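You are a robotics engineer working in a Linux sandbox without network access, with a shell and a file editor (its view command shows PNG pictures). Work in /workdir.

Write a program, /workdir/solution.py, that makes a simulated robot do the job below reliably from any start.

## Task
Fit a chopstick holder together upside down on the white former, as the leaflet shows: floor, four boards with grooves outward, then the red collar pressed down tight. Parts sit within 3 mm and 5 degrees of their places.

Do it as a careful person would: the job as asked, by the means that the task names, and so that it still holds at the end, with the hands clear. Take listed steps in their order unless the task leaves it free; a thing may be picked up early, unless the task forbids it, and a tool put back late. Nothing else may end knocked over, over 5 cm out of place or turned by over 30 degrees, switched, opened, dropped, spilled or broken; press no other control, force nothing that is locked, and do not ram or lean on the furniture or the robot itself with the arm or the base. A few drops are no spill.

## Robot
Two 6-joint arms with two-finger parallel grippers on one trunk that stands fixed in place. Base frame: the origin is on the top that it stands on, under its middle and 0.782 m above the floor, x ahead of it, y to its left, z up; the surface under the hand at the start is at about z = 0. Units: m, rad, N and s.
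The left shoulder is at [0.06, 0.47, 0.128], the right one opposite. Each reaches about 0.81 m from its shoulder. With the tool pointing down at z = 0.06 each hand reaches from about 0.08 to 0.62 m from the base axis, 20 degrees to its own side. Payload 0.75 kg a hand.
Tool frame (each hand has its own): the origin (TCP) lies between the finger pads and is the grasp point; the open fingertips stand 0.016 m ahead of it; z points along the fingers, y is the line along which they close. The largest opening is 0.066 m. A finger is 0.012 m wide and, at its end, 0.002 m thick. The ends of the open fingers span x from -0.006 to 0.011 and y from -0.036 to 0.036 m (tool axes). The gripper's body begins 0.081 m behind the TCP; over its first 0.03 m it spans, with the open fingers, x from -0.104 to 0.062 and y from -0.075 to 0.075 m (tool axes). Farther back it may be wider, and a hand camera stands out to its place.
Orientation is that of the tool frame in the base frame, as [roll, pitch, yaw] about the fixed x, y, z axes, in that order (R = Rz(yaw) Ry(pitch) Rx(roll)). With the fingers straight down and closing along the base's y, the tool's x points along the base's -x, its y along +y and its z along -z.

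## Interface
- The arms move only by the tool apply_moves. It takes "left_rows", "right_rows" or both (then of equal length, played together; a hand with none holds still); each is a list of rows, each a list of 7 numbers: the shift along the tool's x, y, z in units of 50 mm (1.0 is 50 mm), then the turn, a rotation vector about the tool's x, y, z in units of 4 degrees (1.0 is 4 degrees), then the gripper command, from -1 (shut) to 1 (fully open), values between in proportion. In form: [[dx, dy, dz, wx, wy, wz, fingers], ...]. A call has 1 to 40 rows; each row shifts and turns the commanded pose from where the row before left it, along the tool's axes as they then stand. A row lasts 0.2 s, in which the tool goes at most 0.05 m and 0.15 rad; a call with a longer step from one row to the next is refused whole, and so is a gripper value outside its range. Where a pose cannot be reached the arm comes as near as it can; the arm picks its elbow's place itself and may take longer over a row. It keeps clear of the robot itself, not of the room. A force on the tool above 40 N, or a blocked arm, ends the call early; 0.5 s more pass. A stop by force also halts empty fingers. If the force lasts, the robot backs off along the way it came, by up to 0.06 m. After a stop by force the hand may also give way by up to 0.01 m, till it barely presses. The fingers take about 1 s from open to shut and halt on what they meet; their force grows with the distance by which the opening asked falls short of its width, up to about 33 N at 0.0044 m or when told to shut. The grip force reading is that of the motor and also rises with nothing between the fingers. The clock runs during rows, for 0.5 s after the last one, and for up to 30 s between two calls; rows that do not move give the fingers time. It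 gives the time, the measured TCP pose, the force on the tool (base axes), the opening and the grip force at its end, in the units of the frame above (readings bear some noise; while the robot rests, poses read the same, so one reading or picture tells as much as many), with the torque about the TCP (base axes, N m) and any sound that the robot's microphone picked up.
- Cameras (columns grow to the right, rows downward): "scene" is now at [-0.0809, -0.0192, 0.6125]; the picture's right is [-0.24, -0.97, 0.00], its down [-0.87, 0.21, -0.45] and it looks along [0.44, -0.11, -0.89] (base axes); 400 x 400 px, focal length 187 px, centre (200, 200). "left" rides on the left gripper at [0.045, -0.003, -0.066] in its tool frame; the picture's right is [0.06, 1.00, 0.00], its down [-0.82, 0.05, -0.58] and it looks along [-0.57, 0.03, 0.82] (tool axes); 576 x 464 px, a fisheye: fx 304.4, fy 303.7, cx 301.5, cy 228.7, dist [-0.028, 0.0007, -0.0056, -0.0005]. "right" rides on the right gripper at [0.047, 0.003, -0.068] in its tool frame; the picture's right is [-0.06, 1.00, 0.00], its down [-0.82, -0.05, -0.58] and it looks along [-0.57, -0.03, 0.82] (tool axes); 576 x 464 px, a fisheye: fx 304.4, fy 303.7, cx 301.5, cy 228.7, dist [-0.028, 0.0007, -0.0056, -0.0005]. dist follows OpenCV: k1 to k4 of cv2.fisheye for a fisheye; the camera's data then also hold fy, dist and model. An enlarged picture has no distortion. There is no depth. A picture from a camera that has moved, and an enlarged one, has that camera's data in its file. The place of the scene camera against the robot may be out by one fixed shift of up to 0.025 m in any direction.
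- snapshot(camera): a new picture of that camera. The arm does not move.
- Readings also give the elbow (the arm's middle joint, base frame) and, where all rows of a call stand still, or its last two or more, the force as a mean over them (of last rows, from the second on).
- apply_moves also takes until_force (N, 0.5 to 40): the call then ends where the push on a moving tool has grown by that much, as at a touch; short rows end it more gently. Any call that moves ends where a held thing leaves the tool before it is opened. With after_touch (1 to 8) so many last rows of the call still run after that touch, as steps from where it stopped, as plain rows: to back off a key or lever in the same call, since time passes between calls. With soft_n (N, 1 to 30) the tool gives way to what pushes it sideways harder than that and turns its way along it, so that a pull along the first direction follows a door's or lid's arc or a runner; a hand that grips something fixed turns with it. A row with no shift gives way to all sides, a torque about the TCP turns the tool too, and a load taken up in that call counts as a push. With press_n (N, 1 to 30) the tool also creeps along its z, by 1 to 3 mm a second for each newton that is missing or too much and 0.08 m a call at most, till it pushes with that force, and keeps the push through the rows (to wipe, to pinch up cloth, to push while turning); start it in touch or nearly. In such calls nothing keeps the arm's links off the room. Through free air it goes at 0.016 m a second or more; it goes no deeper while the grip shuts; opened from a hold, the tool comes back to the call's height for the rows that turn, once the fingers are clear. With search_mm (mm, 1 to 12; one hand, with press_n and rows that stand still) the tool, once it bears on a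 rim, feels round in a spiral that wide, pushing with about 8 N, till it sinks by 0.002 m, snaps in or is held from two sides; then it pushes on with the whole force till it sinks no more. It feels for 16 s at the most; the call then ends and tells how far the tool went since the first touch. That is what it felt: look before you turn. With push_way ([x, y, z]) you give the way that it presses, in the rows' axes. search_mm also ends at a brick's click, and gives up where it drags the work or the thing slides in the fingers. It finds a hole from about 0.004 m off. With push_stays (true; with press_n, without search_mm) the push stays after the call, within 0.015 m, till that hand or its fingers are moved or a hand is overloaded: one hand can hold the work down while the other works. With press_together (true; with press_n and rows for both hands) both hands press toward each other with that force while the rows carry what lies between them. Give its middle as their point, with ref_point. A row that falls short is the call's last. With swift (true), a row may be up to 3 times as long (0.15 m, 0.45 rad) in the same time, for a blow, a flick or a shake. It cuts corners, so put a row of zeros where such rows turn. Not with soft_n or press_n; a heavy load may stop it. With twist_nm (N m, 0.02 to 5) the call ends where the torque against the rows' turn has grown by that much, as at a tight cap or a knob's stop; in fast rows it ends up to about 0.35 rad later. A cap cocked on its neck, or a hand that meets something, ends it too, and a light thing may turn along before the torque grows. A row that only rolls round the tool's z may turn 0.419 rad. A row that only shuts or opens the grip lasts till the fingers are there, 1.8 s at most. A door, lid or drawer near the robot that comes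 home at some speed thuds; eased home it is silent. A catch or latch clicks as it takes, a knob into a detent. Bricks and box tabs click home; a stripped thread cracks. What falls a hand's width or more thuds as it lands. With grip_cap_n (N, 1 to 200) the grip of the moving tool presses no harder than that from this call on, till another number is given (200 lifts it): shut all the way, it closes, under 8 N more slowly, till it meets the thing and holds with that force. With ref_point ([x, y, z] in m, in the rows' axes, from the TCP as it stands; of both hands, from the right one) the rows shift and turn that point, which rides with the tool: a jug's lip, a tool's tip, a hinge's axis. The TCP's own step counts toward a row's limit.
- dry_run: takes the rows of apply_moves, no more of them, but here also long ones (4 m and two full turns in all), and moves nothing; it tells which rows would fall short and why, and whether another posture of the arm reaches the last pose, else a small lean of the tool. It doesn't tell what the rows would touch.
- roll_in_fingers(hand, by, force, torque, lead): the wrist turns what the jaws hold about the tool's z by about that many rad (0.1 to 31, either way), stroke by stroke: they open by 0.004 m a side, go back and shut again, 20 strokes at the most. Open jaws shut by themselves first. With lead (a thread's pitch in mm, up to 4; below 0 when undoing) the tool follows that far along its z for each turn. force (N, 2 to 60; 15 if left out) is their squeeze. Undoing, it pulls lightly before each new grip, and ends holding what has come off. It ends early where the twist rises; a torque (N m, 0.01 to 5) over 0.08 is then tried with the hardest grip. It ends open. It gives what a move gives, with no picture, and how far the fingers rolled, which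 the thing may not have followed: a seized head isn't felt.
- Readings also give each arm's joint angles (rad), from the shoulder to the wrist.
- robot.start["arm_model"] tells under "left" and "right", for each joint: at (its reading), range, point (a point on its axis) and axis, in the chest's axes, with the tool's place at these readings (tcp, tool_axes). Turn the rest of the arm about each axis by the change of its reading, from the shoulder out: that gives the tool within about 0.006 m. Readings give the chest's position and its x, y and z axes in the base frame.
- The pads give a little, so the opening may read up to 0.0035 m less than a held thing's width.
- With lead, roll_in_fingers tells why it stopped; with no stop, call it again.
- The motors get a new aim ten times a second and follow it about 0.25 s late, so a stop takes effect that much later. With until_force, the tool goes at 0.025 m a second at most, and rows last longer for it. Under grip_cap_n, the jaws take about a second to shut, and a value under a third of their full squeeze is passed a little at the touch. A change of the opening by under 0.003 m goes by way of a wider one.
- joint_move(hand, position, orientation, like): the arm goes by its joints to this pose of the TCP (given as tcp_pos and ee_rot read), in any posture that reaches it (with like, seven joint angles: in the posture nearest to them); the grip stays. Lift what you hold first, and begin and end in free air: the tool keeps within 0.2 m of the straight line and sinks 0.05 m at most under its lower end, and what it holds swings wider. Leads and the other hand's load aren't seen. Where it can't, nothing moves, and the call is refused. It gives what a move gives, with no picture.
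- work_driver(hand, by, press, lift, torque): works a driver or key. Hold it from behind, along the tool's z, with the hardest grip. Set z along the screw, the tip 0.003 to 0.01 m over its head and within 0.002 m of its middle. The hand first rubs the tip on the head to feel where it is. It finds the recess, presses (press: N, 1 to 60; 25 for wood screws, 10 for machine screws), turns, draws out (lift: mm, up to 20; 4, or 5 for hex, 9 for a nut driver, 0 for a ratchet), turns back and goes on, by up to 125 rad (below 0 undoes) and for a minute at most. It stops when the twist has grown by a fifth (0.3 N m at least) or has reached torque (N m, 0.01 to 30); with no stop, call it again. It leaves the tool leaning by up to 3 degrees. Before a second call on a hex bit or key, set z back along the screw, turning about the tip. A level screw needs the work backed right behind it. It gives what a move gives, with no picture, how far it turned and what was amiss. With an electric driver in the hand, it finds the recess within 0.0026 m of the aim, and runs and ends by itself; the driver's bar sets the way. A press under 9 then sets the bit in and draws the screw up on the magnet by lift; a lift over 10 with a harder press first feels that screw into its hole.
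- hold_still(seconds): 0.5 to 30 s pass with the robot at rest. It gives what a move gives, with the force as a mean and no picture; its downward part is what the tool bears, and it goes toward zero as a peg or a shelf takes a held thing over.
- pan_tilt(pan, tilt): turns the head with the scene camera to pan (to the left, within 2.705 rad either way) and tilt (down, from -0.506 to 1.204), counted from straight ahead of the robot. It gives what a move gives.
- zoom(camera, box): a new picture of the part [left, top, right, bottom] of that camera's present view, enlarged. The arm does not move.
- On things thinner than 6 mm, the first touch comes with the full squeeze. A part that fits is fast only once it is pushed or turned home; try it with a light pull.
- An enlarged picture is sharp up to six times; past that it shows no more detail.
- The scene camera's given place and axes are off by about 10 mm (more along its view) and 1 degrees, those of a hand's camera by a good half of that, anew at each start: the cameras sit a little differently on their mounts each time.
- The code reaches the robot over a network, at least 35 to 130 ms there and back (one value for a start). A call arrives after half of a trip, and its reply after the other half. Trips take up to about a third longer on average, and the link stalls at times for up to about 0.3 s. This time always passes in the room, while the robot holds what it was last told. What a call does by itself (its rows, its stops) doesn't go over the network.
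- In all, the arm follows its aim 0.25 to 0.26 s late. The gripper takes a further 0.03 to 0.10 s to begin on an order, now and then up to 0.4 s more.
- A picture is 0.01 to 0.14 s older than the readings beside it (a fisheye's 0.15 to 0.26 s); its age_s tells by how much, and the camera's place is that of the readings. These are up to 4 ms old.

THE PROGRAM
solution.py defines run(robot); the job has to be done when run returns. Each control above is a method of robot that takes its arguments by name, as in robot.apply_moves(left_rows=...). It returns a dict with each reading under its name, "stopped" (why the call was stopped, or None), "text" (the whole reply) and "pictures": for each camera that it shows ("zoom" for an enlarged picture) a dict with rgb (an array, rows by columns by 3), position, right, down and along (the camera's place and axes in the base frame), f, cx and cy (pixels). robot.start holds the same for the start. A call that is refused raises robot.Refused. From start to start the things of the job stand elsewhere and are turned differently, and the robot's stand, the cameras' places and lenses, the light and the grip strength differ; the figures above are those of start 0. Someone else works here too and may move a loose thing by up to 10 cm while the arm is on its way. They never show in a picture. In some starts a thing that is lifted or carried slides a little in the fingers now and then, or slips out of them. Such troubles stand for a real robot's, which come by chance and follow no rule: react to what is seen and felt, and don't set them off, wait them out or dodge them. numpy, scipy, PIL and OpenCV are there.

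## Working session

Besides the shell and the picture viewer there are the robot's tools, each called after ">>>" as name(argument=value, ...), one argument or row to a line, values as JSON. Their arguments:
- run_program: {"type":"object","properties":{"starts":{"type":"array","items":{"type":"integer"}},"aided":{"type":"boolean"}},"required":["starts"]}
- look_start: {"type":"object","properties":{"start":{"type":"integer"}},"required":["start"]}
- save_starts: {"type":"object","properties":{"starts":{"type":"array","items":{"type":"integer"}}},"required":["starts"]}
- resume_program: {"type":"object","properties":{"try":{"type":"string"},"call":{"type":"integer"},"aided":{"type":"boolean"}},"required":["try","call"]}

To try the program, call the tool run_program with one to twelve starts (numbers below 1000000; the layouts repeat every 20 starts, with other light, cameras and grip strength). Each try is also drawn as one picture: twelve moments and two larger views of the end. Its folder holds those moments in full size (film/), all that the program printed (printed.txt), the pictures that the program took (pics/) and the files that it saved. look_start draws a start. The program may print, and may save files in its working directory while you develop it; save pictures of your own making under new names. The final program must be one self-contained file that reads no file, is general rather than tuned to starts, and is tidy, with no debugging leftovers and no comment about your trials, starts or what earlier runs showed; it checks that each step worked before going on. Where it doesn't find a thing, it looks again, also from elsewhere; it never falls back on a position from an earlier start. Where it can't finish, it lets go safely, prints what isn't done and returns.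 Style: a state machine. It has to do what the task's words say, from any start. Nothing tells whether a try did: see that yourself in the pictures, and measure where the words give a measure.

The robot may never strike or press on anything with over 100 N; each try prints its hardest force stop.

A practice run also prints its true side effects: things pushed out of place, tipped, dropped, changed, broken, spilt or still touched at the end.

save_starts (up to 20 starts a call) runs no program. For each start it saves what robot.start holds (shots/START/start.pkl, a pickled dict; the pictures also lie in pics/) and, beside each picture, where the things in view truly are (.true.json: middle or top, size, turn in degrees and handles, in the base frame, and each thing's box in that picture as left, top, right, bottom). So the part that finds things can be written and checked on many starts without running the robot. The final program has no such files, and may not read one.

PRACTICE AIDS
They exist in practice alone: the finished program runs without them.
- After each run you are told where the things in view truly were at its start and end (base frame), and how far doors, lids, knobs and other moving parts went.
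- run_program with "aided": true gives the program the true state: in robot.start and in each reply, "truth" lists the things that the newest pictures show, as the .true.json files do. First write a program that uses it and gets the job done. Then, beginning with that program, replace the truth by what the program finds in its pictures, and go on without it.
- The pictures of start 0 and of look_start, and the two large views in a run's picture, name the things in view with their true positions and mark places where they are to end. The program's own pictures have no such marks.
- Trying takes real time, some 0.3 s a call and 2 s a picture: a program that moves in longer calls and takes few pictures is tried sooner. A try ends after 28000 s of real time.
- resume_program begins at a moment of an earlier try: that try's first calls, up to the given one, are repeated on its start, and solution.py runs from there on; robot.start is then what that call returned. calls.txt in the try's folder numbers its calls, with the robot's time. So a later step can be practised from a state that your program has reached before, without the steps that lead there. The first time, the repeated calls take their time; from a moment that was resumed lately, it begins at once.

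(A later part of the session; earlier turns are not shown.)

```bash
cd /workdir; sed -n 278,560p src/70_job.py
```

```text
    def measure_load(self, arm, view=None):
        """See how the part sits in the fingers now."""
        load = arm.load
        view = view or self.hand_view(arm, apply(arm.load_pose, load.shape.points))
        tool, pinch = self.rig.tool_in(view), apply(inv(load.in_hand), FINGERTIP)
        fits = [view.find(load.shape, tool @ load.in_hand, sigma, self.assembly(), pinch)
                for sigma in (spread(1, 1.5), spread([4, 1, 4], [3, 7, 3]))]
        fit = fits[1] if fits[1].support > fits[0].support + 0.03 else fits[0]
        if fit.support < 0.7:
            fit = best([fit] + [view.find(load.shape, shift(z=-slide * MM) @ tool @ load.in_hand,
                                          spread([6, 1.5, 6], [5, 12, 5]), self.assembly(), pinch)
                                for slide in (0, 12, 24, 36)])
        if fit.support < 0.55:
            raise Trouble("the part is not where it was in the fingers")
        load.in_hand = inv(tool) @ fit.pose

    def locate(self, arm):
        """The former as this hand sees it now; the load is measured in the same picture."""
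        points = np.r_[apply(arm.load_pose, arm.load.shape.points),
                       apply(self.former, np.r_[square(47, 22), square(25, 114)])]
        view = self.hand_view(arm, points, 0.05)
        self.measure_load(arm, view)
        fit = view.find(FORMER, self.former, spread(1.5, [0.3, 0.3, 0.6]),
                        self.assembly()[1:] + [(arm.load.shape, arm.load_pose)])
        if not fit.information.any():
            return self.former_seen
        if fit.support < 0.5:
            raise Trouble("the former is not where it was")
        self.former_seen = fit.pose
        return fit.pose

    # ------------------------------------------------------------ gripping and setting down

    def has_room(self, arm, opening, tools, others, gap):
        """Whether the hand reaches these poses and keeps clear of the bench and the others there."""
        return (arm.reaches(*tools) and apply(tools[0], np.concatenate(HAND.pieces[2:]))[:, 2].min() > 0.02
                and all(hand_shape(opening).gap(tool, others + self.rig.body) > gap for tool in tools))

    def stage_for(self, kind, held, hold, others):
        """A pose of the board in which both hands have room to come to these grips, or None."""
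        giver, taker = self.rig.arms[held.hand], self.rig.arms[hold.hand]
        for stage in HAND_OVER_STAGES:
            T = stage @ turn("z", np.pi * (hold if hold.hand == "left" else held).behind)
            giving, taking = T @ held.tool, T @ hold.tool
            coming = shift(z=0.04) @ taking if hold.can_place else taking @ shift(z=-0.11)
            if (giver.reaches(giving) and self.has_room(taker, hold.opening, [taking, coming], others, 5 * MM)
                    and self.has_room(giver, held.opening, [giving, shift(z=0.04) @ giving], others, 5 * MM)
                    and kind.shape.gap(T, others) > 15 * MM):
                return T
        return None

    def exchange(self, kind, held, others, passes=3):
        """The first of the fewest hand-overs that end in a grip for placing, as (pose, hold), or None."""
        for more, hold in product(range(passes), holds_beside(kind, held)):
            if self.exchange(kind, hold, others, more) if more else hold.can_place:
                stage = self.stage_for(kind, held, hold, others)
                if stage is not None:
                    return stage, hold
        return None

    def ways_to_take(self, part, gap):
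        """The grips that an arm can get on the part with this gap to everything else, best first."""
        kind, others = part.kind, self.obstacles(part)
        poses = [part.pose @ turn("z", 2 * np.pi * k / kind.symmetry) for k in range(kind.symmetry)]
        poses.sort(key=lambda T: abs(wrap(yaw_of(T) + 110 * DEG)))
        lowest = apply(part.pose, np.concatenate(kind.shape.pieces))[:, 2].min()
        for hold, T in ((hold, T) for hold in kind.holds for T in poses):
            tool = T @ hold.tool
            if part.odd and apply(tool, finger_shape(0).pieces[0])[:, 2].min() < lowest - 2 * MM:
                continue
            if (tool[2, 2] < -0.35 and abs(tool[2, 1]) < 0.6
                    and self.has_room(self.rig.arms[hold.hand], hold.opening,
                                      [shift(z=z) @ tool for z in (0, 0.015, 0.03, 0.05)], others, gap)
                    and (hold.can_place or self.exchange(kind, hold, others))):
                yield hold, T

    def ways_to_push(self, part):
        """Pushes along the part's own axes as (merit, arm, first and last pose); tipping it is best."""
        shape, others = part.kind.shape, self.obstacles(part)
        points, middle = apply(part.pose, shape.points), apply(part.pose, shape.middle)
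        height = max(points[:, 2].min() + 2 * MM, middle[2] + 0.15 * np.ptp(points[:, 2]) - 2 * MM)
        for axis, side, arm in product(range(3), (1, -1), self.arms):
            way = side * part.pose[:3, axis] * (1, 1, 0)
            if norm(way) < 0.6:
                continue
            way /= norm(way)
            back = ((points[points[:, 2] > height - 3 * MM] - middle) @ way).min() - 15 * MM
            merit = (min(shape.gap(shift(*way * 0.035) @ part.pose, others), 0.03)
                     + 0.04 * (axis == shape.thin_axis))
            for yaw in np.arctan2(way[1], way[0]) + np.arange(4) * np.pi / 2:
                tools = [shift(*middle[:2] + way[:2] * s, height) @ turn("z", yaw) @ fingers_at((0, 0, 0), 0)
                         for s in (back, back + 0.04)]
                if self.has_room(arm, 0, tools, others, 1 * MM):
                    yield merit, arm, *tools

    @staticmethod
    def stand_off(part, hold):
        """The shift from the grip to where the fingertips are just clear of the part."""
        tool = part.pose @ hold.tool
        depth = apply(part.pose, part.kind.shape.points)[:, 2].max() - apply(tool, FINGERTIP)[2]
        if part.odd:
            return shift(*-tool[:3, 2] * (np.clip(depth, 0, 0.015) + 0.008))
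        return shift(z=np.clip(depth, 0, 0.05) + 0.008)

    def way_out(self, arm, part, hold):
        """Where the hand comes from: above or, to get in under the other hand, along its own length."""
        return -(part.pose @ hold.tool)[:3, 2] if part.odd and self.other(arm).load else UP

    def hover(self, arm, part, hold, others):
        """Go near the grip and look at the part from there; false if it is the other way round."""
        near, way = self.stand_off(part, hold) @ part.pose @ hold.tool, self.way_out(arm, part, hold)
        arm.fingers = hold.opening
        if way is UP:
            arm.travel(shift(*way * 0.037) @ near)
        else:
            arm.travel(shift(*way * 0.09) @ near)
            arm.move(shift(*way * 0.025) @ near, step=10 * MM)
        fit = self.sight(arm, part.kind.shape, part.pose, spread(7, 6 if part.odd else [2.5, 2.5, 4]), others)
        part.pose = self.right_way_round(part.kind, fit, others)
        return alike(part.pose, fit.pose)

    def take(self, arm, part, hold, others):
        """Come down on the part by sight and grip it."""
        shape, T = part.kind.shape, part.pose
        stand_off, way = self.stand_off(part, hold), self.way_out(arm, part, hold)
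        for _ in range(3):
            goal = stand_off @ T @ hold.tool
            arm.move(shift(*way * max(0, (arm.pose - goal)[:3, 3] @ way)) @ goal, goal, step=12 * MM)
            arm.settle(goal)
            T = self.sight(arm, shape, T, spread(2, 1.5), others).pose
            if arm.off(stand_off @ T @ hold.tool, [FINGERTIP]) < 2 * MM:
                break
        for allowed in (3.5, 8 if part.odd else 3.5):
            arm.move(T @ hold.tool, step=6 * MM)
            arm.settle(T @ hold.tool, tries=4)
            T = self.sight(arm, shape, T, spread(2, 1.5), others).pose
            if apart(arm.pose, T @ hold.tool) < allowed * MM:
                break
        else:
            raise Trouble("the fingers did not get round the part")
        in_hand = inv(arm.pose) @ T
        arm.grip(0)
        if not -4.5 * MM < arm.opening - hold.width < 2.5 * MM:
            arm.grip(min(arm.opening + 6 * MM, WIDEST))
            arm.move(stand_off @ T @ hold.tool, step=6 * MM)
            raise Trouble("the fingers did not shut on the part")
        arm.load = Load(shape, hold, in_hand, T)

    @staticmethod
    def let_go(arm):
        arm.grip(arm.load.hold.opening)
        arm.load = None
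        arm.rise(0.03, 8 * MM)

    def withdraw(self, arm):
        """Open the hand and take it away from a board that the other one holds."""
        arm.load = None
        arm.grip(WIDEST)
        arm.move(arm.pose @ shift(z=-0.05), step=10 * MM)
        arm.move(shift(y=0.08 if arm is self.left else -0.08, z=0.04) @ arm.pose)
        self.park(arm)

    def transport(self, arm, T):
        """Carry an upright load straight to a pose where the way is free, else over the top."""
        load, goal, others = arm.load, arm.holding(T), self.obstacles()
        way = arm.line(arm.pose, goal, 0.02)
        if tilt_of(arm.load_pose) < 20 * DEG and all(
                min(HAND.gap(P, others), load.shape.gap(P @ load.in_hand, others)) > 10 * MM for P in way):
            arm.take_aim()
            arm.move(*way)
        else:
            arm.travel(goal)

    def align(self, arm, place, points):
        """Bring the load to a place in the former's frame by sight; returns the former as last seen."""
        former = self.locate(arm)
        for allowed in (0.9, 1.1, 1.4, 1.8, 2.2):
            arm.bring(former @ place, points)
            former = self.locate(arm)
            if arm.off(arm.holding(former @ place), apply(arm.load.in_hand, points)) < allowed * MM:
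                return former
        raise Trouble("the part would not line up with its place")

    def set_upright(self, arm, place):
        """Stand the board on the former's plate and let go once it is seen to be down and plumb."""
        miss = np.ones(6)
        for slack in (1, 1, 1.3, 1.6, 2):
            if miss[2] > 3 * MM:
                former = self.align(arm, place @ shift(0.5 * MM, 0, 0.014), BOARD_ENDS)
            else:
                arm.bring(former @ place @ shift(z=0.004), BOARD_ENDS)
            arm.carry(former @ place @ shift(-0.3 * MM, 0, -1.5 * MM), step=2 * MM)
            former = self.locate(arm)
            miss = to_twist(inv(former @ place) @ arm.load_pose)
            if (np.abs(miss) < slack * spread([2, 1.2, 1.5], [1, 0.9, 2])).all():
                seen = inv(former) @ arm.load_pose
                self.let_go(arm)
                return seen
        raise Trouble("the board would not stand")

    def next_for_load(self, arm):
        if not arm.load.hold.can_place:
            return State.HAND_OVER
        return {FLOOR: State.PLACE_FLOOR, COLLAR: State.PLACE_COLLAR}.get(arm.load.shape, State.PLACE_BOARD)

    # ------------------------------------------------------------ the states

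    def calibrate(self):
        rig, calibration = self.rig, self.rig.calibration
        fit = self.find_former()
        if not self.calibrated:
            calibration.set_former(self.former)
            rig.learn("former", fit)
        for arm in (arm for arm in (self.right, self.left) if arm not in self.calibrated):
            self.park(self.other(arm))
            count = 0
            for distance, yaw, lean, side in CALIBRATION_VIEWS[arm.name]:
                goal = arm.raised(shift(*apply(self.former, (0, 0, 0.08))) @ turn("z", yaw * DEG)
                                  @ turn("x", side * DEG) @ turn("y", -lean * DEG) @ DOWN
                                  @ shift(0.04, 0, -distance))
                if not arm.reaches(goal):
                    continue
                arm.travel(goal)
                fingers = finger_shape(arm.opening)
                view = rig.look(arm.name, np.r_[apply(self.former, FORMER.points),
                                                apply(goal, fingers.points)], 0.12)
                if count < 2:
                    fit = view.find(fingers, rig.tool_in(view), spread(7, 1))
                    if fit.support > 0.75:
                        rig.learn("fingers", fit)
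                rig.mask_fingers(view)
                guesses = view.scan(FORMER, np.eye(4), yaw_of(self.former) + np.arange(-12, 13, 6) * DEG, 2)
                fit = best(view.find(FORMER, T, spread(7, [3, 3, 4])) for T in guesses + [self.former])
                if fit.support > 0.75:
                    rig.learn("former", fit)
                    self.former, count = calibration.former, count + 1
            if count < 2:
                raise Trouble(f"the {arm.name} hand's camera does not see the former")
            self.calibrated.add(arm)
        return State.SURVEY

    def survey(self):
        """Find the loose parts; if one that is needed next is missing, look for it from near by."""
        needed = [step.kind for step in self.steps if step.seen is None]
        self.park(*self.arms)
        self.last_views = [self.rig.look("scene", spot, 0.31) for spot in BENCH_SPOTS]
        self.first_views = self.first_views or self.last_views
        self.loose = []
        for kind, view in product(dict.fromkeys(needed), self.last_views):
            if len(self.found(kind)) < needed.count(kind):
                self.search_trays(kind, view)
        if len(self.found(needed[0])) < needed.count(needed[0]):
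            self.search_bench(needed[0])
        if not self.found(needed[0]):
            self.doubted, self.dropped = [], False
            raise Trouble(f"the {self.step.name} is not to be seen", weight=5)
        return State.PICK

    def pick(self):
        parts = self.found(self.step.kind)
        if not parts:
            return State.SURVEY
        parts = [part for part in parts if part.odd] or parts
        for gap in (-0.5 * MM, -4 * MM):
            ways = [(part, *way) for part in parts
                    for way in islice(self.ways_to_take(part, gap), 1 + 4 * len(self.failed))]
            if ways:
                break
        if not ways or parts[0].odd and len(self.failed) > 2:
            return State.PUSH_FREE

        def rank(way):
            part, hold, T = way
            tool, patience = T @ hold.tool, 1 if part.odd else 2
            same = sum(alike(tool, tried) for tried in self.failed)
            similar = sum(apart(tool, tried) < 0.03 and abs(tool[:3, 1] @ tried[:3, 1]) > 0.9
                          for tried in self.failed)
            return same // patience, similar // patience, part.kind.holds.index(hold), T[0, 3]

        part, hold, T = min(ways, key=rank)
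        arm, others = self.rig.arms[hold.hand], self.obstacles(part)
        self.failed.append(T @ hold.tool)
        self.park(self.other(arm))
```

```bash
cd /workdir; cat src/50_arm.py
```

```text
# ---------------------------------------------------------------- the arms

DOWN = pose(np.diag([-1.0, 1.0, -1.0]))
CLEAR_HEIGHT = 0.15
ROW_UNITS = spread(50, 4)
SMALLEST_STEP = 0.005  # in row units; the arm does not follow less


class Trouble(Exception):
    """A step did not work out; the weight is how much of the patience that uses up."""

    def __init__(self, reason, weight=1):
        super().__init__(reason)
        self.weight = weight


class Linkage:
    """One arm's geometry: waist, shoulder, elbow and a roll-pitch-roll wrist."""

    LOWEST = np.array([-3.0, -1.55, 0.2, -2.2, 0.25, -3.0])
    HIGHEST = np.array([3.0, 1.41, 2.8, 2.2, 2.18, 3.0])

    def __init__(self, model, chest):
        points = np.array(model["point"])
        self.shoulder = points[1] + chest
        self.upper = norm(points[3] - points[1])
        self.fore = norm(points[5] - points[3])
        self.hand = norm(model["tcp"] - points[5])

    def frames(self, q):
        """Elbow, wrist and tool poses."""
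        elbow = shift(*self.shoulder) @ turn("z", q[0]) @ turn("y", q[1]) @ shift(z=self.upper)
        wrist = elbow @ turn("y", q[2]) @ shift(z=self.fore) @ turn("z", q[3])
        return elbow, wrist, wrist @ turn("y", q[4]) @ turn("z", q[5]) @ shift(z=self.hand)

    def forward(self, q):
        return self.frames(q)[2]

    def joints(self, T):
        w = T[:3, 3] - self.hand * T[:3, 2] - self.shoulder
        waist = np.arctan2(w[1], w[0])
        bend = (w @ w - self.upper ** 2 - self.fore ** 2) / (2 * self.upper * self.fore)
        elbow = np.arccos(np.clip(bend, -1, np.cos(self.LOWEST[2])))
        shoulder = np.arctan2(np.hypot(w[0], w[1]), w[2]) - np.arctan2(
            self.fore * np.sin(elbow), self.upper + self.fore * np.cos(elbow))
        M = (turn("z", waist) @ turn("y", shoulder + elbow)).T @ T
        return np.array([waist, shoulder, elbow, np.arctan2(M[1, 2], M[0, 2]),
                         np.arccos(np.clip(M[2, 2], -1, 1)), np.arctan2(M[2, 1], -M[2, 0])])

    def allows(self, q):
        return ((q > self.LOWEST + 0.04) & (q < self.HIGHEST - 0.04)).all()

    def gravity(self, q):
        """Roughly, the torques (N m) that the arm's own weight puts on its joints."""
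        elbow, wrist, tool = self.frames(q)
        hand = apply(tool, (-0.015, 0, -0.11))
        e, w = elbow[:3, 3], wrist[:3, 3]
        at_wrist = 7 * (hand - w)
        at_elbow = at_wrist + 11 * (w - e)
        at_shoulder = at_elbow + 19 * (e - self.shoulder)
        levers = np.array([at_shoulder, at_elbow, at_wrist, at_wrist, at_wrist])
        axes = np.array([elbow[:3, 1], elbow[:3, 1], wrist[:3, 2], wrist[:3, 1], tool[:3, 2]])
        return np.r_[0, levers[:, 0] * axes[:, 1] - levers[:, 1] * axes[:, 0]]


class Calibration:
    """Joint offsets, sag, camera mounts and the former's pose, from sightings of it and of the fingers."""

    PARTS = {"left": slice(0, 18), "right": slice(18, 36), "scene": slice(36, 42), "former": slice(42, 48)}

    def __init__(self, linkages, mounts, scene):
        self.linkages, self.mounts = linkages, dict(mounts, scene=scene)
        arm = np.r_[np.array([1, 1, 1, 3, 3, 5]) * DEG, np.array([0.01, 1, 1, 8, 8, 8]) * 1e-3,
                    spread([4, 4, 9], 0.8)]
        self.sigma = np.r_[arm, arm, spread(18, 1.2), spread([100, 100, 0.7], [0.1, 0.1, 20])]
        self.x = np.zeros(48)
        self.first_former = np.eye(4)
        self.sightings = []

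    def joint_error(self, hand, q):
        x = self.x[self.PARTS[hand]]
        return x[:6] + x[6:12] * self.linkages[hand].gravity(q)

    def tool(self, hand, q):
        return self.linkages[hand].forward(q + self.joint_error(hand, q))

    def mount(self, camera):
        return self.mounts[camera] @ from_twist(self.x[self.PARTS[camera]][-6:])

    def camera(self, camera, q):
        return self.mount(camera) if camera == "scene" else self.tool(camera, q) @ self.mount(camera)

    @property
    def former(self):
        return self.first_former @ from_twist(self.x[self.PARTS["former"]])

    def set_former(self, T):
        """Begin anew with a former that stands about there."""
        self.first_former = T
        self.x[self.PARTS["former"]] = 0
        self.sightings = [s for s in self.sightings if s["thing"] != "former"]

    def add(self, thing, fit):
        slack = spread(0.15, 0.15) if thing == "fingers" else spread(0.25, 0.1)
        covariance = inv(fit.information + np.diag(spread(50, 20) ** -2)) + np.diag(slack ** 2)
        self.sightings.append({"thing": thing, "camera": fit.view.camera, "q": fit.view.joints, "at": None,
                               "seen": fit.in_camera, "weight": np.linalg.cholesky(inv(covariance)).T})
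        self.solve()

    def miss(self, s):
        if s["thing"] == "fingers":
            expected = inv(self.mount(s["camera"]))
        else:
            expected = inv(self.camera(s["camera"], s["q"])) @ self.former
        return s["weight"] @ to_twist(inv(s["seen"]) @ expected)

    def linearise(self, s):
        s["at"], s["miss"], s["slope"] = self.x.copy(), self.miss(s), np.zeros((6, len(self.x)))
        for i in np.r_[self.PARTS[s["camera"]], self.PARTS["former"]]:
            self.x[i] += 1e-6
            s["slope"][:, i] = (self.miss(s) - s["miss"]) / 1e-6
            self.x[i] -= 1e-6

    def solve(self):
        for _ in range(8):
            normal, pull = np.diag(self.sigma ** -2), -self.x / self.sigma ** 2
            for s in self.sightings:
                fresh = s["at"] is None
                if fresh or np.abs(self.x - s["at"]).max() > 0.004:
                    self.linearise(s)
                miss = s["miss"] + s["slope"] @ (self.x - s["at"])
                weight = 1.0 if fresh else 1 / (1 + miss @ miss / 36)
                normal += weight * s["slope"].T @ s["slope"]
                pull -= weight * s["slope"].T @ miss
            self.x += np.linalg.solve(normal, pull)


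class Arm:
    """Moves one hand to true poses, making up for joint offsets and friction."""

    def __init__(self, rig, name, linkage):
        self.rig, self.name, self.linkage = rig, name, linkage
        self.aim, self.aim_known = self.read_pose(), False
        self.fingers = WIDEST
        self.load = None
        self.lag_up = np.array([2.5, -2.0, 0.0, 3.5, 3.0, 3.0]) * 1e-3
        self.lag_down = np.array([-2.0, -24.0, -15.0, -3.5, -4.0, -3.5]) * 1e-3

    def reading(self, key):
        return self.rig.state[f"{self.name}_{key}"]

    def read_pose(self):
        return pose(Rotation.from_euler("xyz", self.reading("ee_rot")).as_matrix(), self.reading("tcp_pos"))

    @property
    def joints(self):
        return self.linkage.joints(self.read_pose())

    @property
    def pose(self):
        return self.rig.calibration.tool(self.name, self.joints)

    @property
    def opening(self):
        return self.reading("opening")

    @property
    def load_pose(self):
        return self.pose @ self.load.in_hand

    def joints_for(self, T):
        """The joint readings at which the tool truly has this pose."""
        q = self.linkage.joints(T)
        error = self.rig.calibration.joint_error
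        return q - error(self.name, q - error(self.name, q))

    def reaches(self, *poses):
        return all(self.linkage.allows(self.joints_for(T)) for T in poses)

    def line(self, A, B, step):
        """Poses along the straight way or, where the wrist cannot follow that, along the joints' own way."""
        M = inv(A) @ B
        roll = yaw_of(M)
        swing = to_twist(M @ turn("z", -roll))[3:]
        for roll in (roll, roll - np.sign(roll) * 2 * np.pi):
            count = int(max(norm(M[:3, 3]) / step, (norm(swing) + abs(roll)) / 0.12)) + 1
            poses = [A @ from_twist(s * np.r_[M[:3, 3], swing]) @ turn("z", s * roll)
                     for s in np.arange(count + 1) / count]
            joints = wrap(np.array([self.joints_for(T) for T in poses]))
            if np.abs(np.diff(joints, axis=0)).max() < 0.6:
                return poses[1:]
        count = int(max(norm(M[:3, 3]) / step, np.abs(joints[-1] - joints[0]).max() / 0.1)) + 2
        return [self.rig.calibration.tool(self.name, q) for q in np.linspace(joints[0], joints[-1], count)[1:]]

    def take_aim(self):
        """Command the pose that the arm has, so that it is known where the next rows begin."""
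        with suppress(self.rig.robot.Refused):
            aim = self.read_pose()
            self.rig.state = self.rig.robot.joint_move(
                hand=self.name, position=self.reading("tcp_pos"), orientation=self.reading("ee_rot"),
                like=self.reading("joint angles"))
            self.aim, self.aim_known = aim, True

    def send(self, aims, rest=1):
        """Play commanded poses as rows; a stop is trouble."""
        if not self.aim_known:
            self.take_aim()
        rows, fingers = [], float(np.clip(2 * self.fingers / WIDEST - 1, -1, 1))
        for aim in aims:
            v = to_twist(inv(self.aim) @ aim)
            count = int(max(norm(v[:3]) / 0.048, norm(v[3:]) / 0.145)) + 1
            for left in range(count, 0, -1):
                row = to_twist(inv(self.aim) @ aim) / left / ROW_UNITS
                row[np.abs(row) < SMALLEST_STEP] = 0
                self.aim = self.aim @ from_twist(row * ROW_UNITS)
                rows.append([*row.tolist(), fingers])
        rows += [[0.0] * 6 + [fingers]] * rest
        for first in range(0, len(rows), 40):
            reply = self.rig.robot.apply_moves(**{f"{self.name}_rows": rows[first:first + 40]})
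            self.rig.state = reply
            if reply["stopped"] or "out of reach" in reply["text"]:
                self.aim, self.aim_known = self.read_pose(), "commanded pose is now" in reply["text"]
                raise Trouble(reply["stopped"] or f"the {self.name} arm fell short")

    def move(self, *goals, step=25 * MM, rest=1):
        """Go through the poses in straight lines, each joint's command leading it by its friction."""
        q, here, aims = self.joints, self.pose, []
        lead = np.clip(self.linkage.joints(self.aim) - q, self.lag_down, self.lag_up)
        for goal in goals:
            for T in self.line(here, goal, step):
                wanted = np.clip(self.joints_for(T), Linkage.LOWEST, Linkage.HIGHEST)
                lead = np.clip(lead + 3 * wrap(wanted - q), self.lag_down, self.lag_up)
                aims.append(self.linkage.forward(wanted + lead))
                q = wanted
            here = goal
        self.send(aims, rest)
        surprise = np.clip(wrap(q - self.joints), -0.008, 0.008)
        for lag in (self.lag_up, self.lag_down):
            lag += 0.2 * surprise * (lead == lag)
        self.lag_up = np.maximum(self.lag_up, self.lag_down + 0.002)

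    def off(self, goal, points):
        """The largest miss of these tool points: sideways, or half the one in height."""
        miss = apply(self.pose, points) - apply(goal, points)
        return max(norm(miss[:, :2], axis=1).max(), np.abs(miss[:, 2]).max() / 2)

    def settle(self, goal, points=(FINGERTIP,), within=0.7 * MM, tries=10):
        """Nudge the joints till these tool points are where the goal has them."""
        wanted = self.joints_for(goal)
        for tried in range(tries):
            if self.off(goal, points) < within * (1 + tried / tries):
                return
            q = self.joints
            lead = np.clip(self.linkage.joints(self.aim) - q, self.lag_down - 0.012, self.lag_up + 0.012)
            lead = np.clip(lead + wrap(wanted - q) * (2, 4, 3, 0.5, 0.5, 0.5),
                           np.minimum(lead, self.lag_down + 0.002), np.maximum(lead, self.lag_up - 0.002))
            self.send([self.linkage.forward(wanted + lead)])

    def grip(self, opening):
        self.fingers = opening
        self.send([], rest=3)

    def raised(self, T):
        """The pose, lifted till the hand and its load pass over everything on the bench."""
        points = np.concatenate(HAND.pieces)
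        if self.load:
            points = np.r_[points, apply(self.load.in_hand, self.load.shape.points)]
        return shift(z=max(0, CLEAR_HEIGHT - apply(T, points)[:, 2].min())) @ T

    def travel(self, goal):
        """Straight up, across at a safe height, straight down."""
        start = self.raised(self.pose)
        if apart(start, self.pose) > 5 * MM:
            self.move(start)
        self.take_aim()
        self.move(start, *map(self.raised, self.line(start, self.raised(goal), 0.04)), goal, step=0.042)
        if self.off(goal, [FINGERTIP]) > 0.02:
            raise Trouble(f"the {self.name} hand did not get there")

    def rise(self, height, step=10 * MM):
        self.move(shift(z=height) @ self.pose, step=step)

    def holding(self, T):
        """The tool's pose that gives the load this one."""
        return T @ inv(self.load.in_hand)

    def carry(self, *poses, **options):
        self.move(*map(self.holding, poses), **options)

    def bring(self, T, points):
        """Carry the load to a pose nearby, with care for these points of it."""
        self.carry(T, step=8 * MM)
        self.settle(self.holding(T), apply(self.load.in_hand, points), 0.6 * MM)


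class Rig:
    """The robot: its arms, its cameras and what is known of their errors."""

    def __init__(self, robot):
        self.robot, self.state = robot, robot.start
        self.lenses = robot.start["pictures"]
        self.whites = {camera: [] for camera in self.lenses}
        chest = np.array(robot.start["chest position"])
        linkages = {hand: Linkage(robot.start["arm_model"][hand], chest) for hand in HANDS}
        self.arms = {hand: Arm(self, hand, linkages[hand]) for hand in HANDS}
        self.body = [(TRUNK, np.eye(4))] + [(ARM_BASE, shift(*linkages[hand].shoulder[:2])) for hand in HANDS]
        mounts = {hand: inv(self.arms[hand].read_pose()) @ self.stated_pose(self.lenses[hand]) for hand in HANDS}
        self.calibration = Calibration(linkages, mounts, self.stated_pose(self.lenses["scene"]))

    @staticmethod
    def stated_pose(picture):
        u, _, v = np.linalg.svd(np.c_[picture["right"], picture["down"], picture["along"]])
        return pose(u @ v, picture["position"])

    def box(self, camera, in_camera, margin):
        """The square of the camera's whole view that holds the points and a margin (rad) round them."""
        lens = self.lenses[camera]
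        side = np.maximum(norm(in_camera[:, :2], axis=1, keepdims=True), 1e-9)
        angle = np.minimum(np.arctan2(side, in_camera[:, 2:]), 1.2)
        radius = angle if lens.get("model") == "fisheye" else np.tan(angle)
        size = np.array(lens["rgb"].shape[1::-1])
        u = np.clip(in_camera[:, :2] / side * radius * lens["f"] + (lens["cx"], lens["cy"]), 0, size)
        half = np.clip(np.ptp(u, axis=0).max() / 2 + margin * lens["f"], size[0] / 12, 0.4 * size[1])
        middle = np.clip((u.min(0) + u.max(0)) / 2, half, size - half)
        return np.r_[middle - half, middle + half].round().tolist()

    def look(self, camera, points, margin=0.06):
        """An enlarged picture of these points, with the camera's true pose."""
        arm = self.arms.get(camera)
        expected = self.calibration.camera(camera, arm and arm.joints)
        box = self.box(camera, apply(inv(expected), np.atleast_2d(points)), margin)
        picture = self.robot.zoom(camera=camera, box=box)["pictures"]["zoom"]
        q = arm and arm.linkage.joints(self.stated_pose(picture) @ inv(self.calibration.mounts[camera]))
        cast = np.median(self.whites[camera] or [1.0], axis=0)
        return View(picture, self.calibration.camera(camera, q), camera, q, cast)

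    def tool_in(self, view):
        """The pose of the hand that took the picture."""
        return view.pose @ inv(self.calibration.mount(view.camera))

    def mask_fingers(self, view):
        for piece in finger_shape(self.arms[view.camera].opening).pieces:
            view.mask(apply(self.tool_in(view), piece))
        return view

    def learn(self, thing, fit):
        """Calibrate on a sighting; the former's white top also tells the camera's colour cast."""
        if thing == "former":
            white = np.median(fit.view.colours(apply(fit.pose, circle(15, 114))), axis=0) * fit.view.cast
            self.whites[fit.view.camera].append(white / white.mean())
        self.calibration.add(thing, fit)
        fit.view.pose = self.calibration.camera(fit.view.camera, fit.view.joints)
```

```bash
cd /workdir; cat src/40_shapes.py src/60_parts.py; ls runs/042_start777 | head -20
```

```text
# ---------------------------------------------------------------- the things, in their own frames

TRAY_TOP = 9 * MM
PEDESTAL_TOP = 26 * MM
PLATE_TOP = 14 * MM
FORMER_TOP = 114 * MM
COLLAR_HEIGHT = 18 * MM
BOARD_THICKNESS = 5.5 * MM
TAPER = 6 / 118
FINGERTIP = np.array([3.4, 0, 16]) * MM
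WIDEST = 66 * MM


def square(half, z):
    return np.array([[half, half, z], [-half, half, z], [-half, -half, z], [half, -half, z]]) * MM


def ring(corners):
    return list(zip(corners, np.roll(corners, -1, axis=0)))


def frame_walls(section):
    """The four mitred walls of a square frame with this cross section (half width, z)."""
    wall = np.array([[r, side * r, z] for r, z in section for side in (-1, 1)]) * MM
    return [apply(turn("z", k * np.pi / 2), wall) for k in range(4)]


def circle(radius, z):
    angles = np.arange(12) * np.pi / 6
    return np.c_[radius * np.cos(angles), radius * np.sin(angles), np.full(12, z)] * MM


def block(xs, ys, zs):
    return np.array([[x, y, z] for x in xs for y in ys for z in zs]) * MM


def solid(pieces):
    """A shape that is only kept clear of, never looked for."""
    edges = [piece[[face[k - 1], face[k]]] for piece in pieces for face in ConvexHull(piece).simplices
             for k in range(3)]
    return Shape(edges, pieces=pieces, spacing=10 * MM)


def former_shape():
    foot, top, plate = square(29.55, 14), square(24.45, 114), square(64.7, 13.3)
    edges = ring(plate) + ring(square(46.25, 24)) + ring(square(39.15, 24))
    edges += ring(top) + list(zip(foot, top)) + ring(circle(2.3, 119))
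    pieces = [np.r_[foot, top], np.r_[square(64.7, 0), plate]]
    return Shape(edges, pieces=pieces + frame_walls([(35.6, 14), (46.25, 14), (46.25, 24), (39.15, 24)]))


def floor_shape():
    bottom, top = square(23.9, 0), square(23.9, 4)
    return Shape(ring(top) + ring(bottom) + ring(circle(4.1, 4)), pieces=[np.r_[bottom, top]])


def board_shape(half):
    """A side board standing on its wide end: z up, grooves toward +x; half is that end's, in mm."""
    def width(z):
        return half - TAPER * z

    def face(side, outline):
        return np.c_[np.full(len(outline), side * BOARD_THICKNESS / 2), np.array(outline) * MM]

    def mirrored(outline):
        return [(-y, z) for y, z in reversed(outline)]

    right = [(17.5, 4.2), (half - 3, -1.8), (half, -1.8), (width(118), 118), (16.05, 118), (13.15, 109)]
    front, back = (face(side, right + mirrored(right)) for side in (1, -1))
    edges = ring(front) + ring(back) + list(zip(front, back))[2:-2]
    grooves = [face(1, [(width(z) - 1, z), (1 - width(z), z)]) for z in (22.5, 38.7, 75.3, 91.5)]
    body = [(half, 0), (width(109), 109)]
    leg = [(width(109), 109), (width(118), 118), (16.05, 118), (13.15, 109), (16, 90)]
    pieces = [np.r_[face(1, p), face(-1, p)] for p in (body + mirrored(body), leg, mirrored(leg))]
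    return Shape(edges, grooves, pieces)


def collar_shape():
    section = [(44.45, 18), (33.85, 18), (32.4, 16.5), (32.4, 1.5), (33.85, 0), (44.45, 0)]
    edges = [edge for r, z in section for edge in ring(square(r, z))]
    pieces = frame_walls(section)
    for side in (1, -1):
        top, bottom = (np.array([[44.5, 10.8, z], [74.3, 10.8, z], [74.3, -10.8, z], [44.5, -10.8, z]])
                       * (side, 1, 1) * MM for z in (16.9, 1.2))
        edges += ring(top)[:3] + ring(bottom)[:3]
        pieces.append(np.r_[top, bottom])
    return Shape(edges, pieces=pieces)


def finger_shape(opening):
    """Both fingers in the tool frame, with the outline that their own camera sees."""
    edges, pieces = [], []
    for side in (1, -1):
        corners = np.array([[8.4, 0.07, 16], [-1.6, 0.07, 16], [-14.0, 3.44, -19], [8.4, 1.58, 16],
                            [14.2, 15.1, -14], [-1.6, 1.6, 16], [-24, 6, -47], [-24, 25, -47],
                            [21, 4, -47], [21, 30, -47]]) * MM
        corners[:, 1] = side * (corners[:, 1] + opening / 2)
        edges += [corners[[0, 1]], corners[[1, 2]], corners[[3, 4]]]
        pieces.append(corners)
    return Shape(edges, pieces=pieces, spacing=0.7 * MM)


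@cache
def hand_shape(opening):
    """The whole gripper in the tool frame: fingers, their roots, rail, camera blocks and wrist."""
    half = opening / 2 / MM
    pieces = [block((-24, 21), (side * (half + 4), side * (half + 36)), (-81, -47)) for side in (1, -1)]
    pieces += [block((-34, 34), (-104, 104), (-115, -78)), block((-106, -60), (-26, 26), (-128, -80)),
               block((30, 63), (-20, 20), (-112, -73)), block((-45, 45), (-45, 45), (-230, -115))]
    return solid(finger_shape(opening).pieces + pieces)


FORMER = former_shape()
FLOOR = floor_shape()
NARROW = board_shape(29.5)
WIDE = board_shape(35.0)
COLLAR = collar_shape()
RACK = solid([block((-11, 11), (-42, 42), (-2, 18))])
PEDESTAL = solid([block((-12, 12), (-12, 12), (-17, -1.5))])
TRUNK = solid([block((-20, 20), (-20, 20), (0, 600))])
ARM_BASE = solid([np.r_[circle(80, 0), circle(80, 170)]])
HAND = hand_shape(WIDEST)


# ---------------------------------------------------------------- where parts rest, belong and are held

def fingers_at(point, lean, camera_side=1):
    """The tool with its fingertips at a point (mm), leaning toward +x, its camera on side +x or -x."""
    return (shift(*np.array(point) * MM) @ turn("y", lean * DEG) @ turn("z", np.pi * (camera_side > 0))
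            @ DOWN @ shift(*-FINGERTIP))


@dataclass(eq=False)
class Hold:
    """A way for a hand to grip a part: the tool's pose in the part's frame and its width there."""
    hand: str
    tool: np.ndarray
    width: float
    can_place: bool = True
    behind: bool = False

    @property
    def opening(self):
        return min(WIDEST, self.width + 22 * MM)


@dataclass(eq=False)
class Kind:
    """A kind of part."""
    shape: Shape
    symmetry: int  # how many yaws leave it the same
    rest: np.ndarray  # its height on the tray
    stands: list  # the shapes that hold it there
    top: np.ndarray  # points that show from above when it is in its place
    holds: list  # best first

    @property
    def is_board(self):
        return self.symmetry == 1

    def stands_at(self, T):
        return [(stand, T) for stand in self.stands]


@dataclass(eq=False)
class Loose:
    """A part that is not in its place yet."""
    kind: Kind
    pose: np.ndarray
    odd: bool


@dataclass(eq=False)
class Load:
    """A part in a hand: its pose there, and where it was taken."""
    shape: Shape
    hold: Hold
    in_hand: np.ndarray
    origin: np.ndarray


@dataclass(eq=False)
class Step:
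    """A place on the former, and where the part in it was last seen (both in the former's frame)."""
    name: str
    kind: Kind
    seat: np.ndarray
    seen: np.ndarray = None
    went_missing: bool = False
    pushes: int = 0

    @property
    def miss(self):
        """The twist from the seat to the part, about the part's middle."""
        middle = shift(*self.kind.shape.middle)
        return to_twist(inv(self.seat @ middle) @ self.seen @ middle)

    @property
    def stands_off(self):
        """Whether a board is there but does not lean on the former."""
        return self.seen is not None and self.miss[4] > 1.3 * DEG

    @property
    def seated(self):
        return self.seen is not None and norm(self.miss[:3]) < 3 * MM and norm(self.miss[3:]) < 5 * DEG


def board_kind(shape):
    def holds(hand, x, z, lean, side):
        width = 2 * (shape.points[:, 1].max() - TAPER * z * MM)
        return [Hold(hand, turn("z", np.pi * behind) @ fingers_at((x, 0, z), lean, side), width,
                     lean < 10 and not behind, behind) for behind in (False, True)]

    def from_a_face(hand, z):
        leans = [(62, -1), (80, -1), (45, -1), (62, 1), (90, 1), (100, -1), (45, 1), (110, 1), (120, -1)]
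        return [hold for lean, side in leans
                for hold in holds(hand, 5 * abs(np.cos(lean * DEG)) - 2.9, z, lean, side)]

    tops, tops_from_behind = zip(*(holds("right", x, z, lean, 1)
                                   for x, z, lean in ((3, 96, 6), (2, 101, 5), (1.5, 106, 4), (1, 110, 4))))
    return Kind(shape, 1, shift(z=TRAY_TOP), [RACK], block([0], (-9, -3, 3, 9), [109]),
                [*tops, *holds("left", -5, 73, 62, -1), *from_a_face("left", 75), *holds("left", -1, 71, 58, -1),
                 *tops_from_behind, *from_a_face("right", 96), *from_a_face("right", 108)])


@cache
def holds_beside(kind, held):
    """The other hand's holds that leave room for this one."""
    return [hold for hold in kind.holds
            if hold.hand != held.hand and HAND.gap(held.tool, [(HAND, hold.tool)]) > 3 * MM]


FLOOR_KIND = Kind(FLOOR, 4, shift(z=PEDESTAL_TOP), [PEDESTAL], circle(15, 4), [
    Hold("right", fingers_at((x, 0, 5 * np.sin(lean * DEG) - depth), lean), 48 * MM)
    for x, depth in ((0, 4), (0, 1.2), (14, 1.2)) for lean in (20, 35, 8, 48)])
COLLAR_KIND = Kind(COLLAR, 2, shift(z=TRAY_TOP), [], square(39, 18), [
    Hold("right", fingers_at((x, 0, 3), lean), 21.6 * MM) for x, lean in ((61, 0), (60, 20), (64, -15))])
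NARROW_KIND = board_kind(NARROW)
WIDE_KIND = board_kind(WIDE)

BOARD_ENDS = np.array([[0, 0, 0], [0, 0, 0.1]])
COLLAR_BOTTOM = 61.8 * MM  # where it has wedged the boards tight


def beside_former(azimuth, radius, z=PLATE_TOP):
    """An upright board in the former's frame, grooves outward."""
    return turn("z", azimuth) @ shift(radius, 0, z)


def leaflet_steps():
    boards = [("right narrow", NARROW_KIND, 270), ("left narrow", NARROW_KIND, 90),
              ("near wide", WIDE_KIND, 180), ("far wide", WIDE_KIND, 360)]
    return ([Step("floor", FLOOR_KIND, shift(z=FORMER_TOP) @ turn("z", -np.pi / 2))]
            + [Step(f"{name} board", kind, beside_former(azimuth * DEG, 32.3 * MM) @ turn("y", -TAPER))
               for name, kind, azimuth in boards]
            + [Step("collar", COLLAR_KIND, shift(z=COLLAR_BOTTOM) @ turn("z", -np.pi / 2))])
calls.txt
film
film.png
moves.pkl
out.txt
pics
printed.txt
solution.py
views.pkl
```

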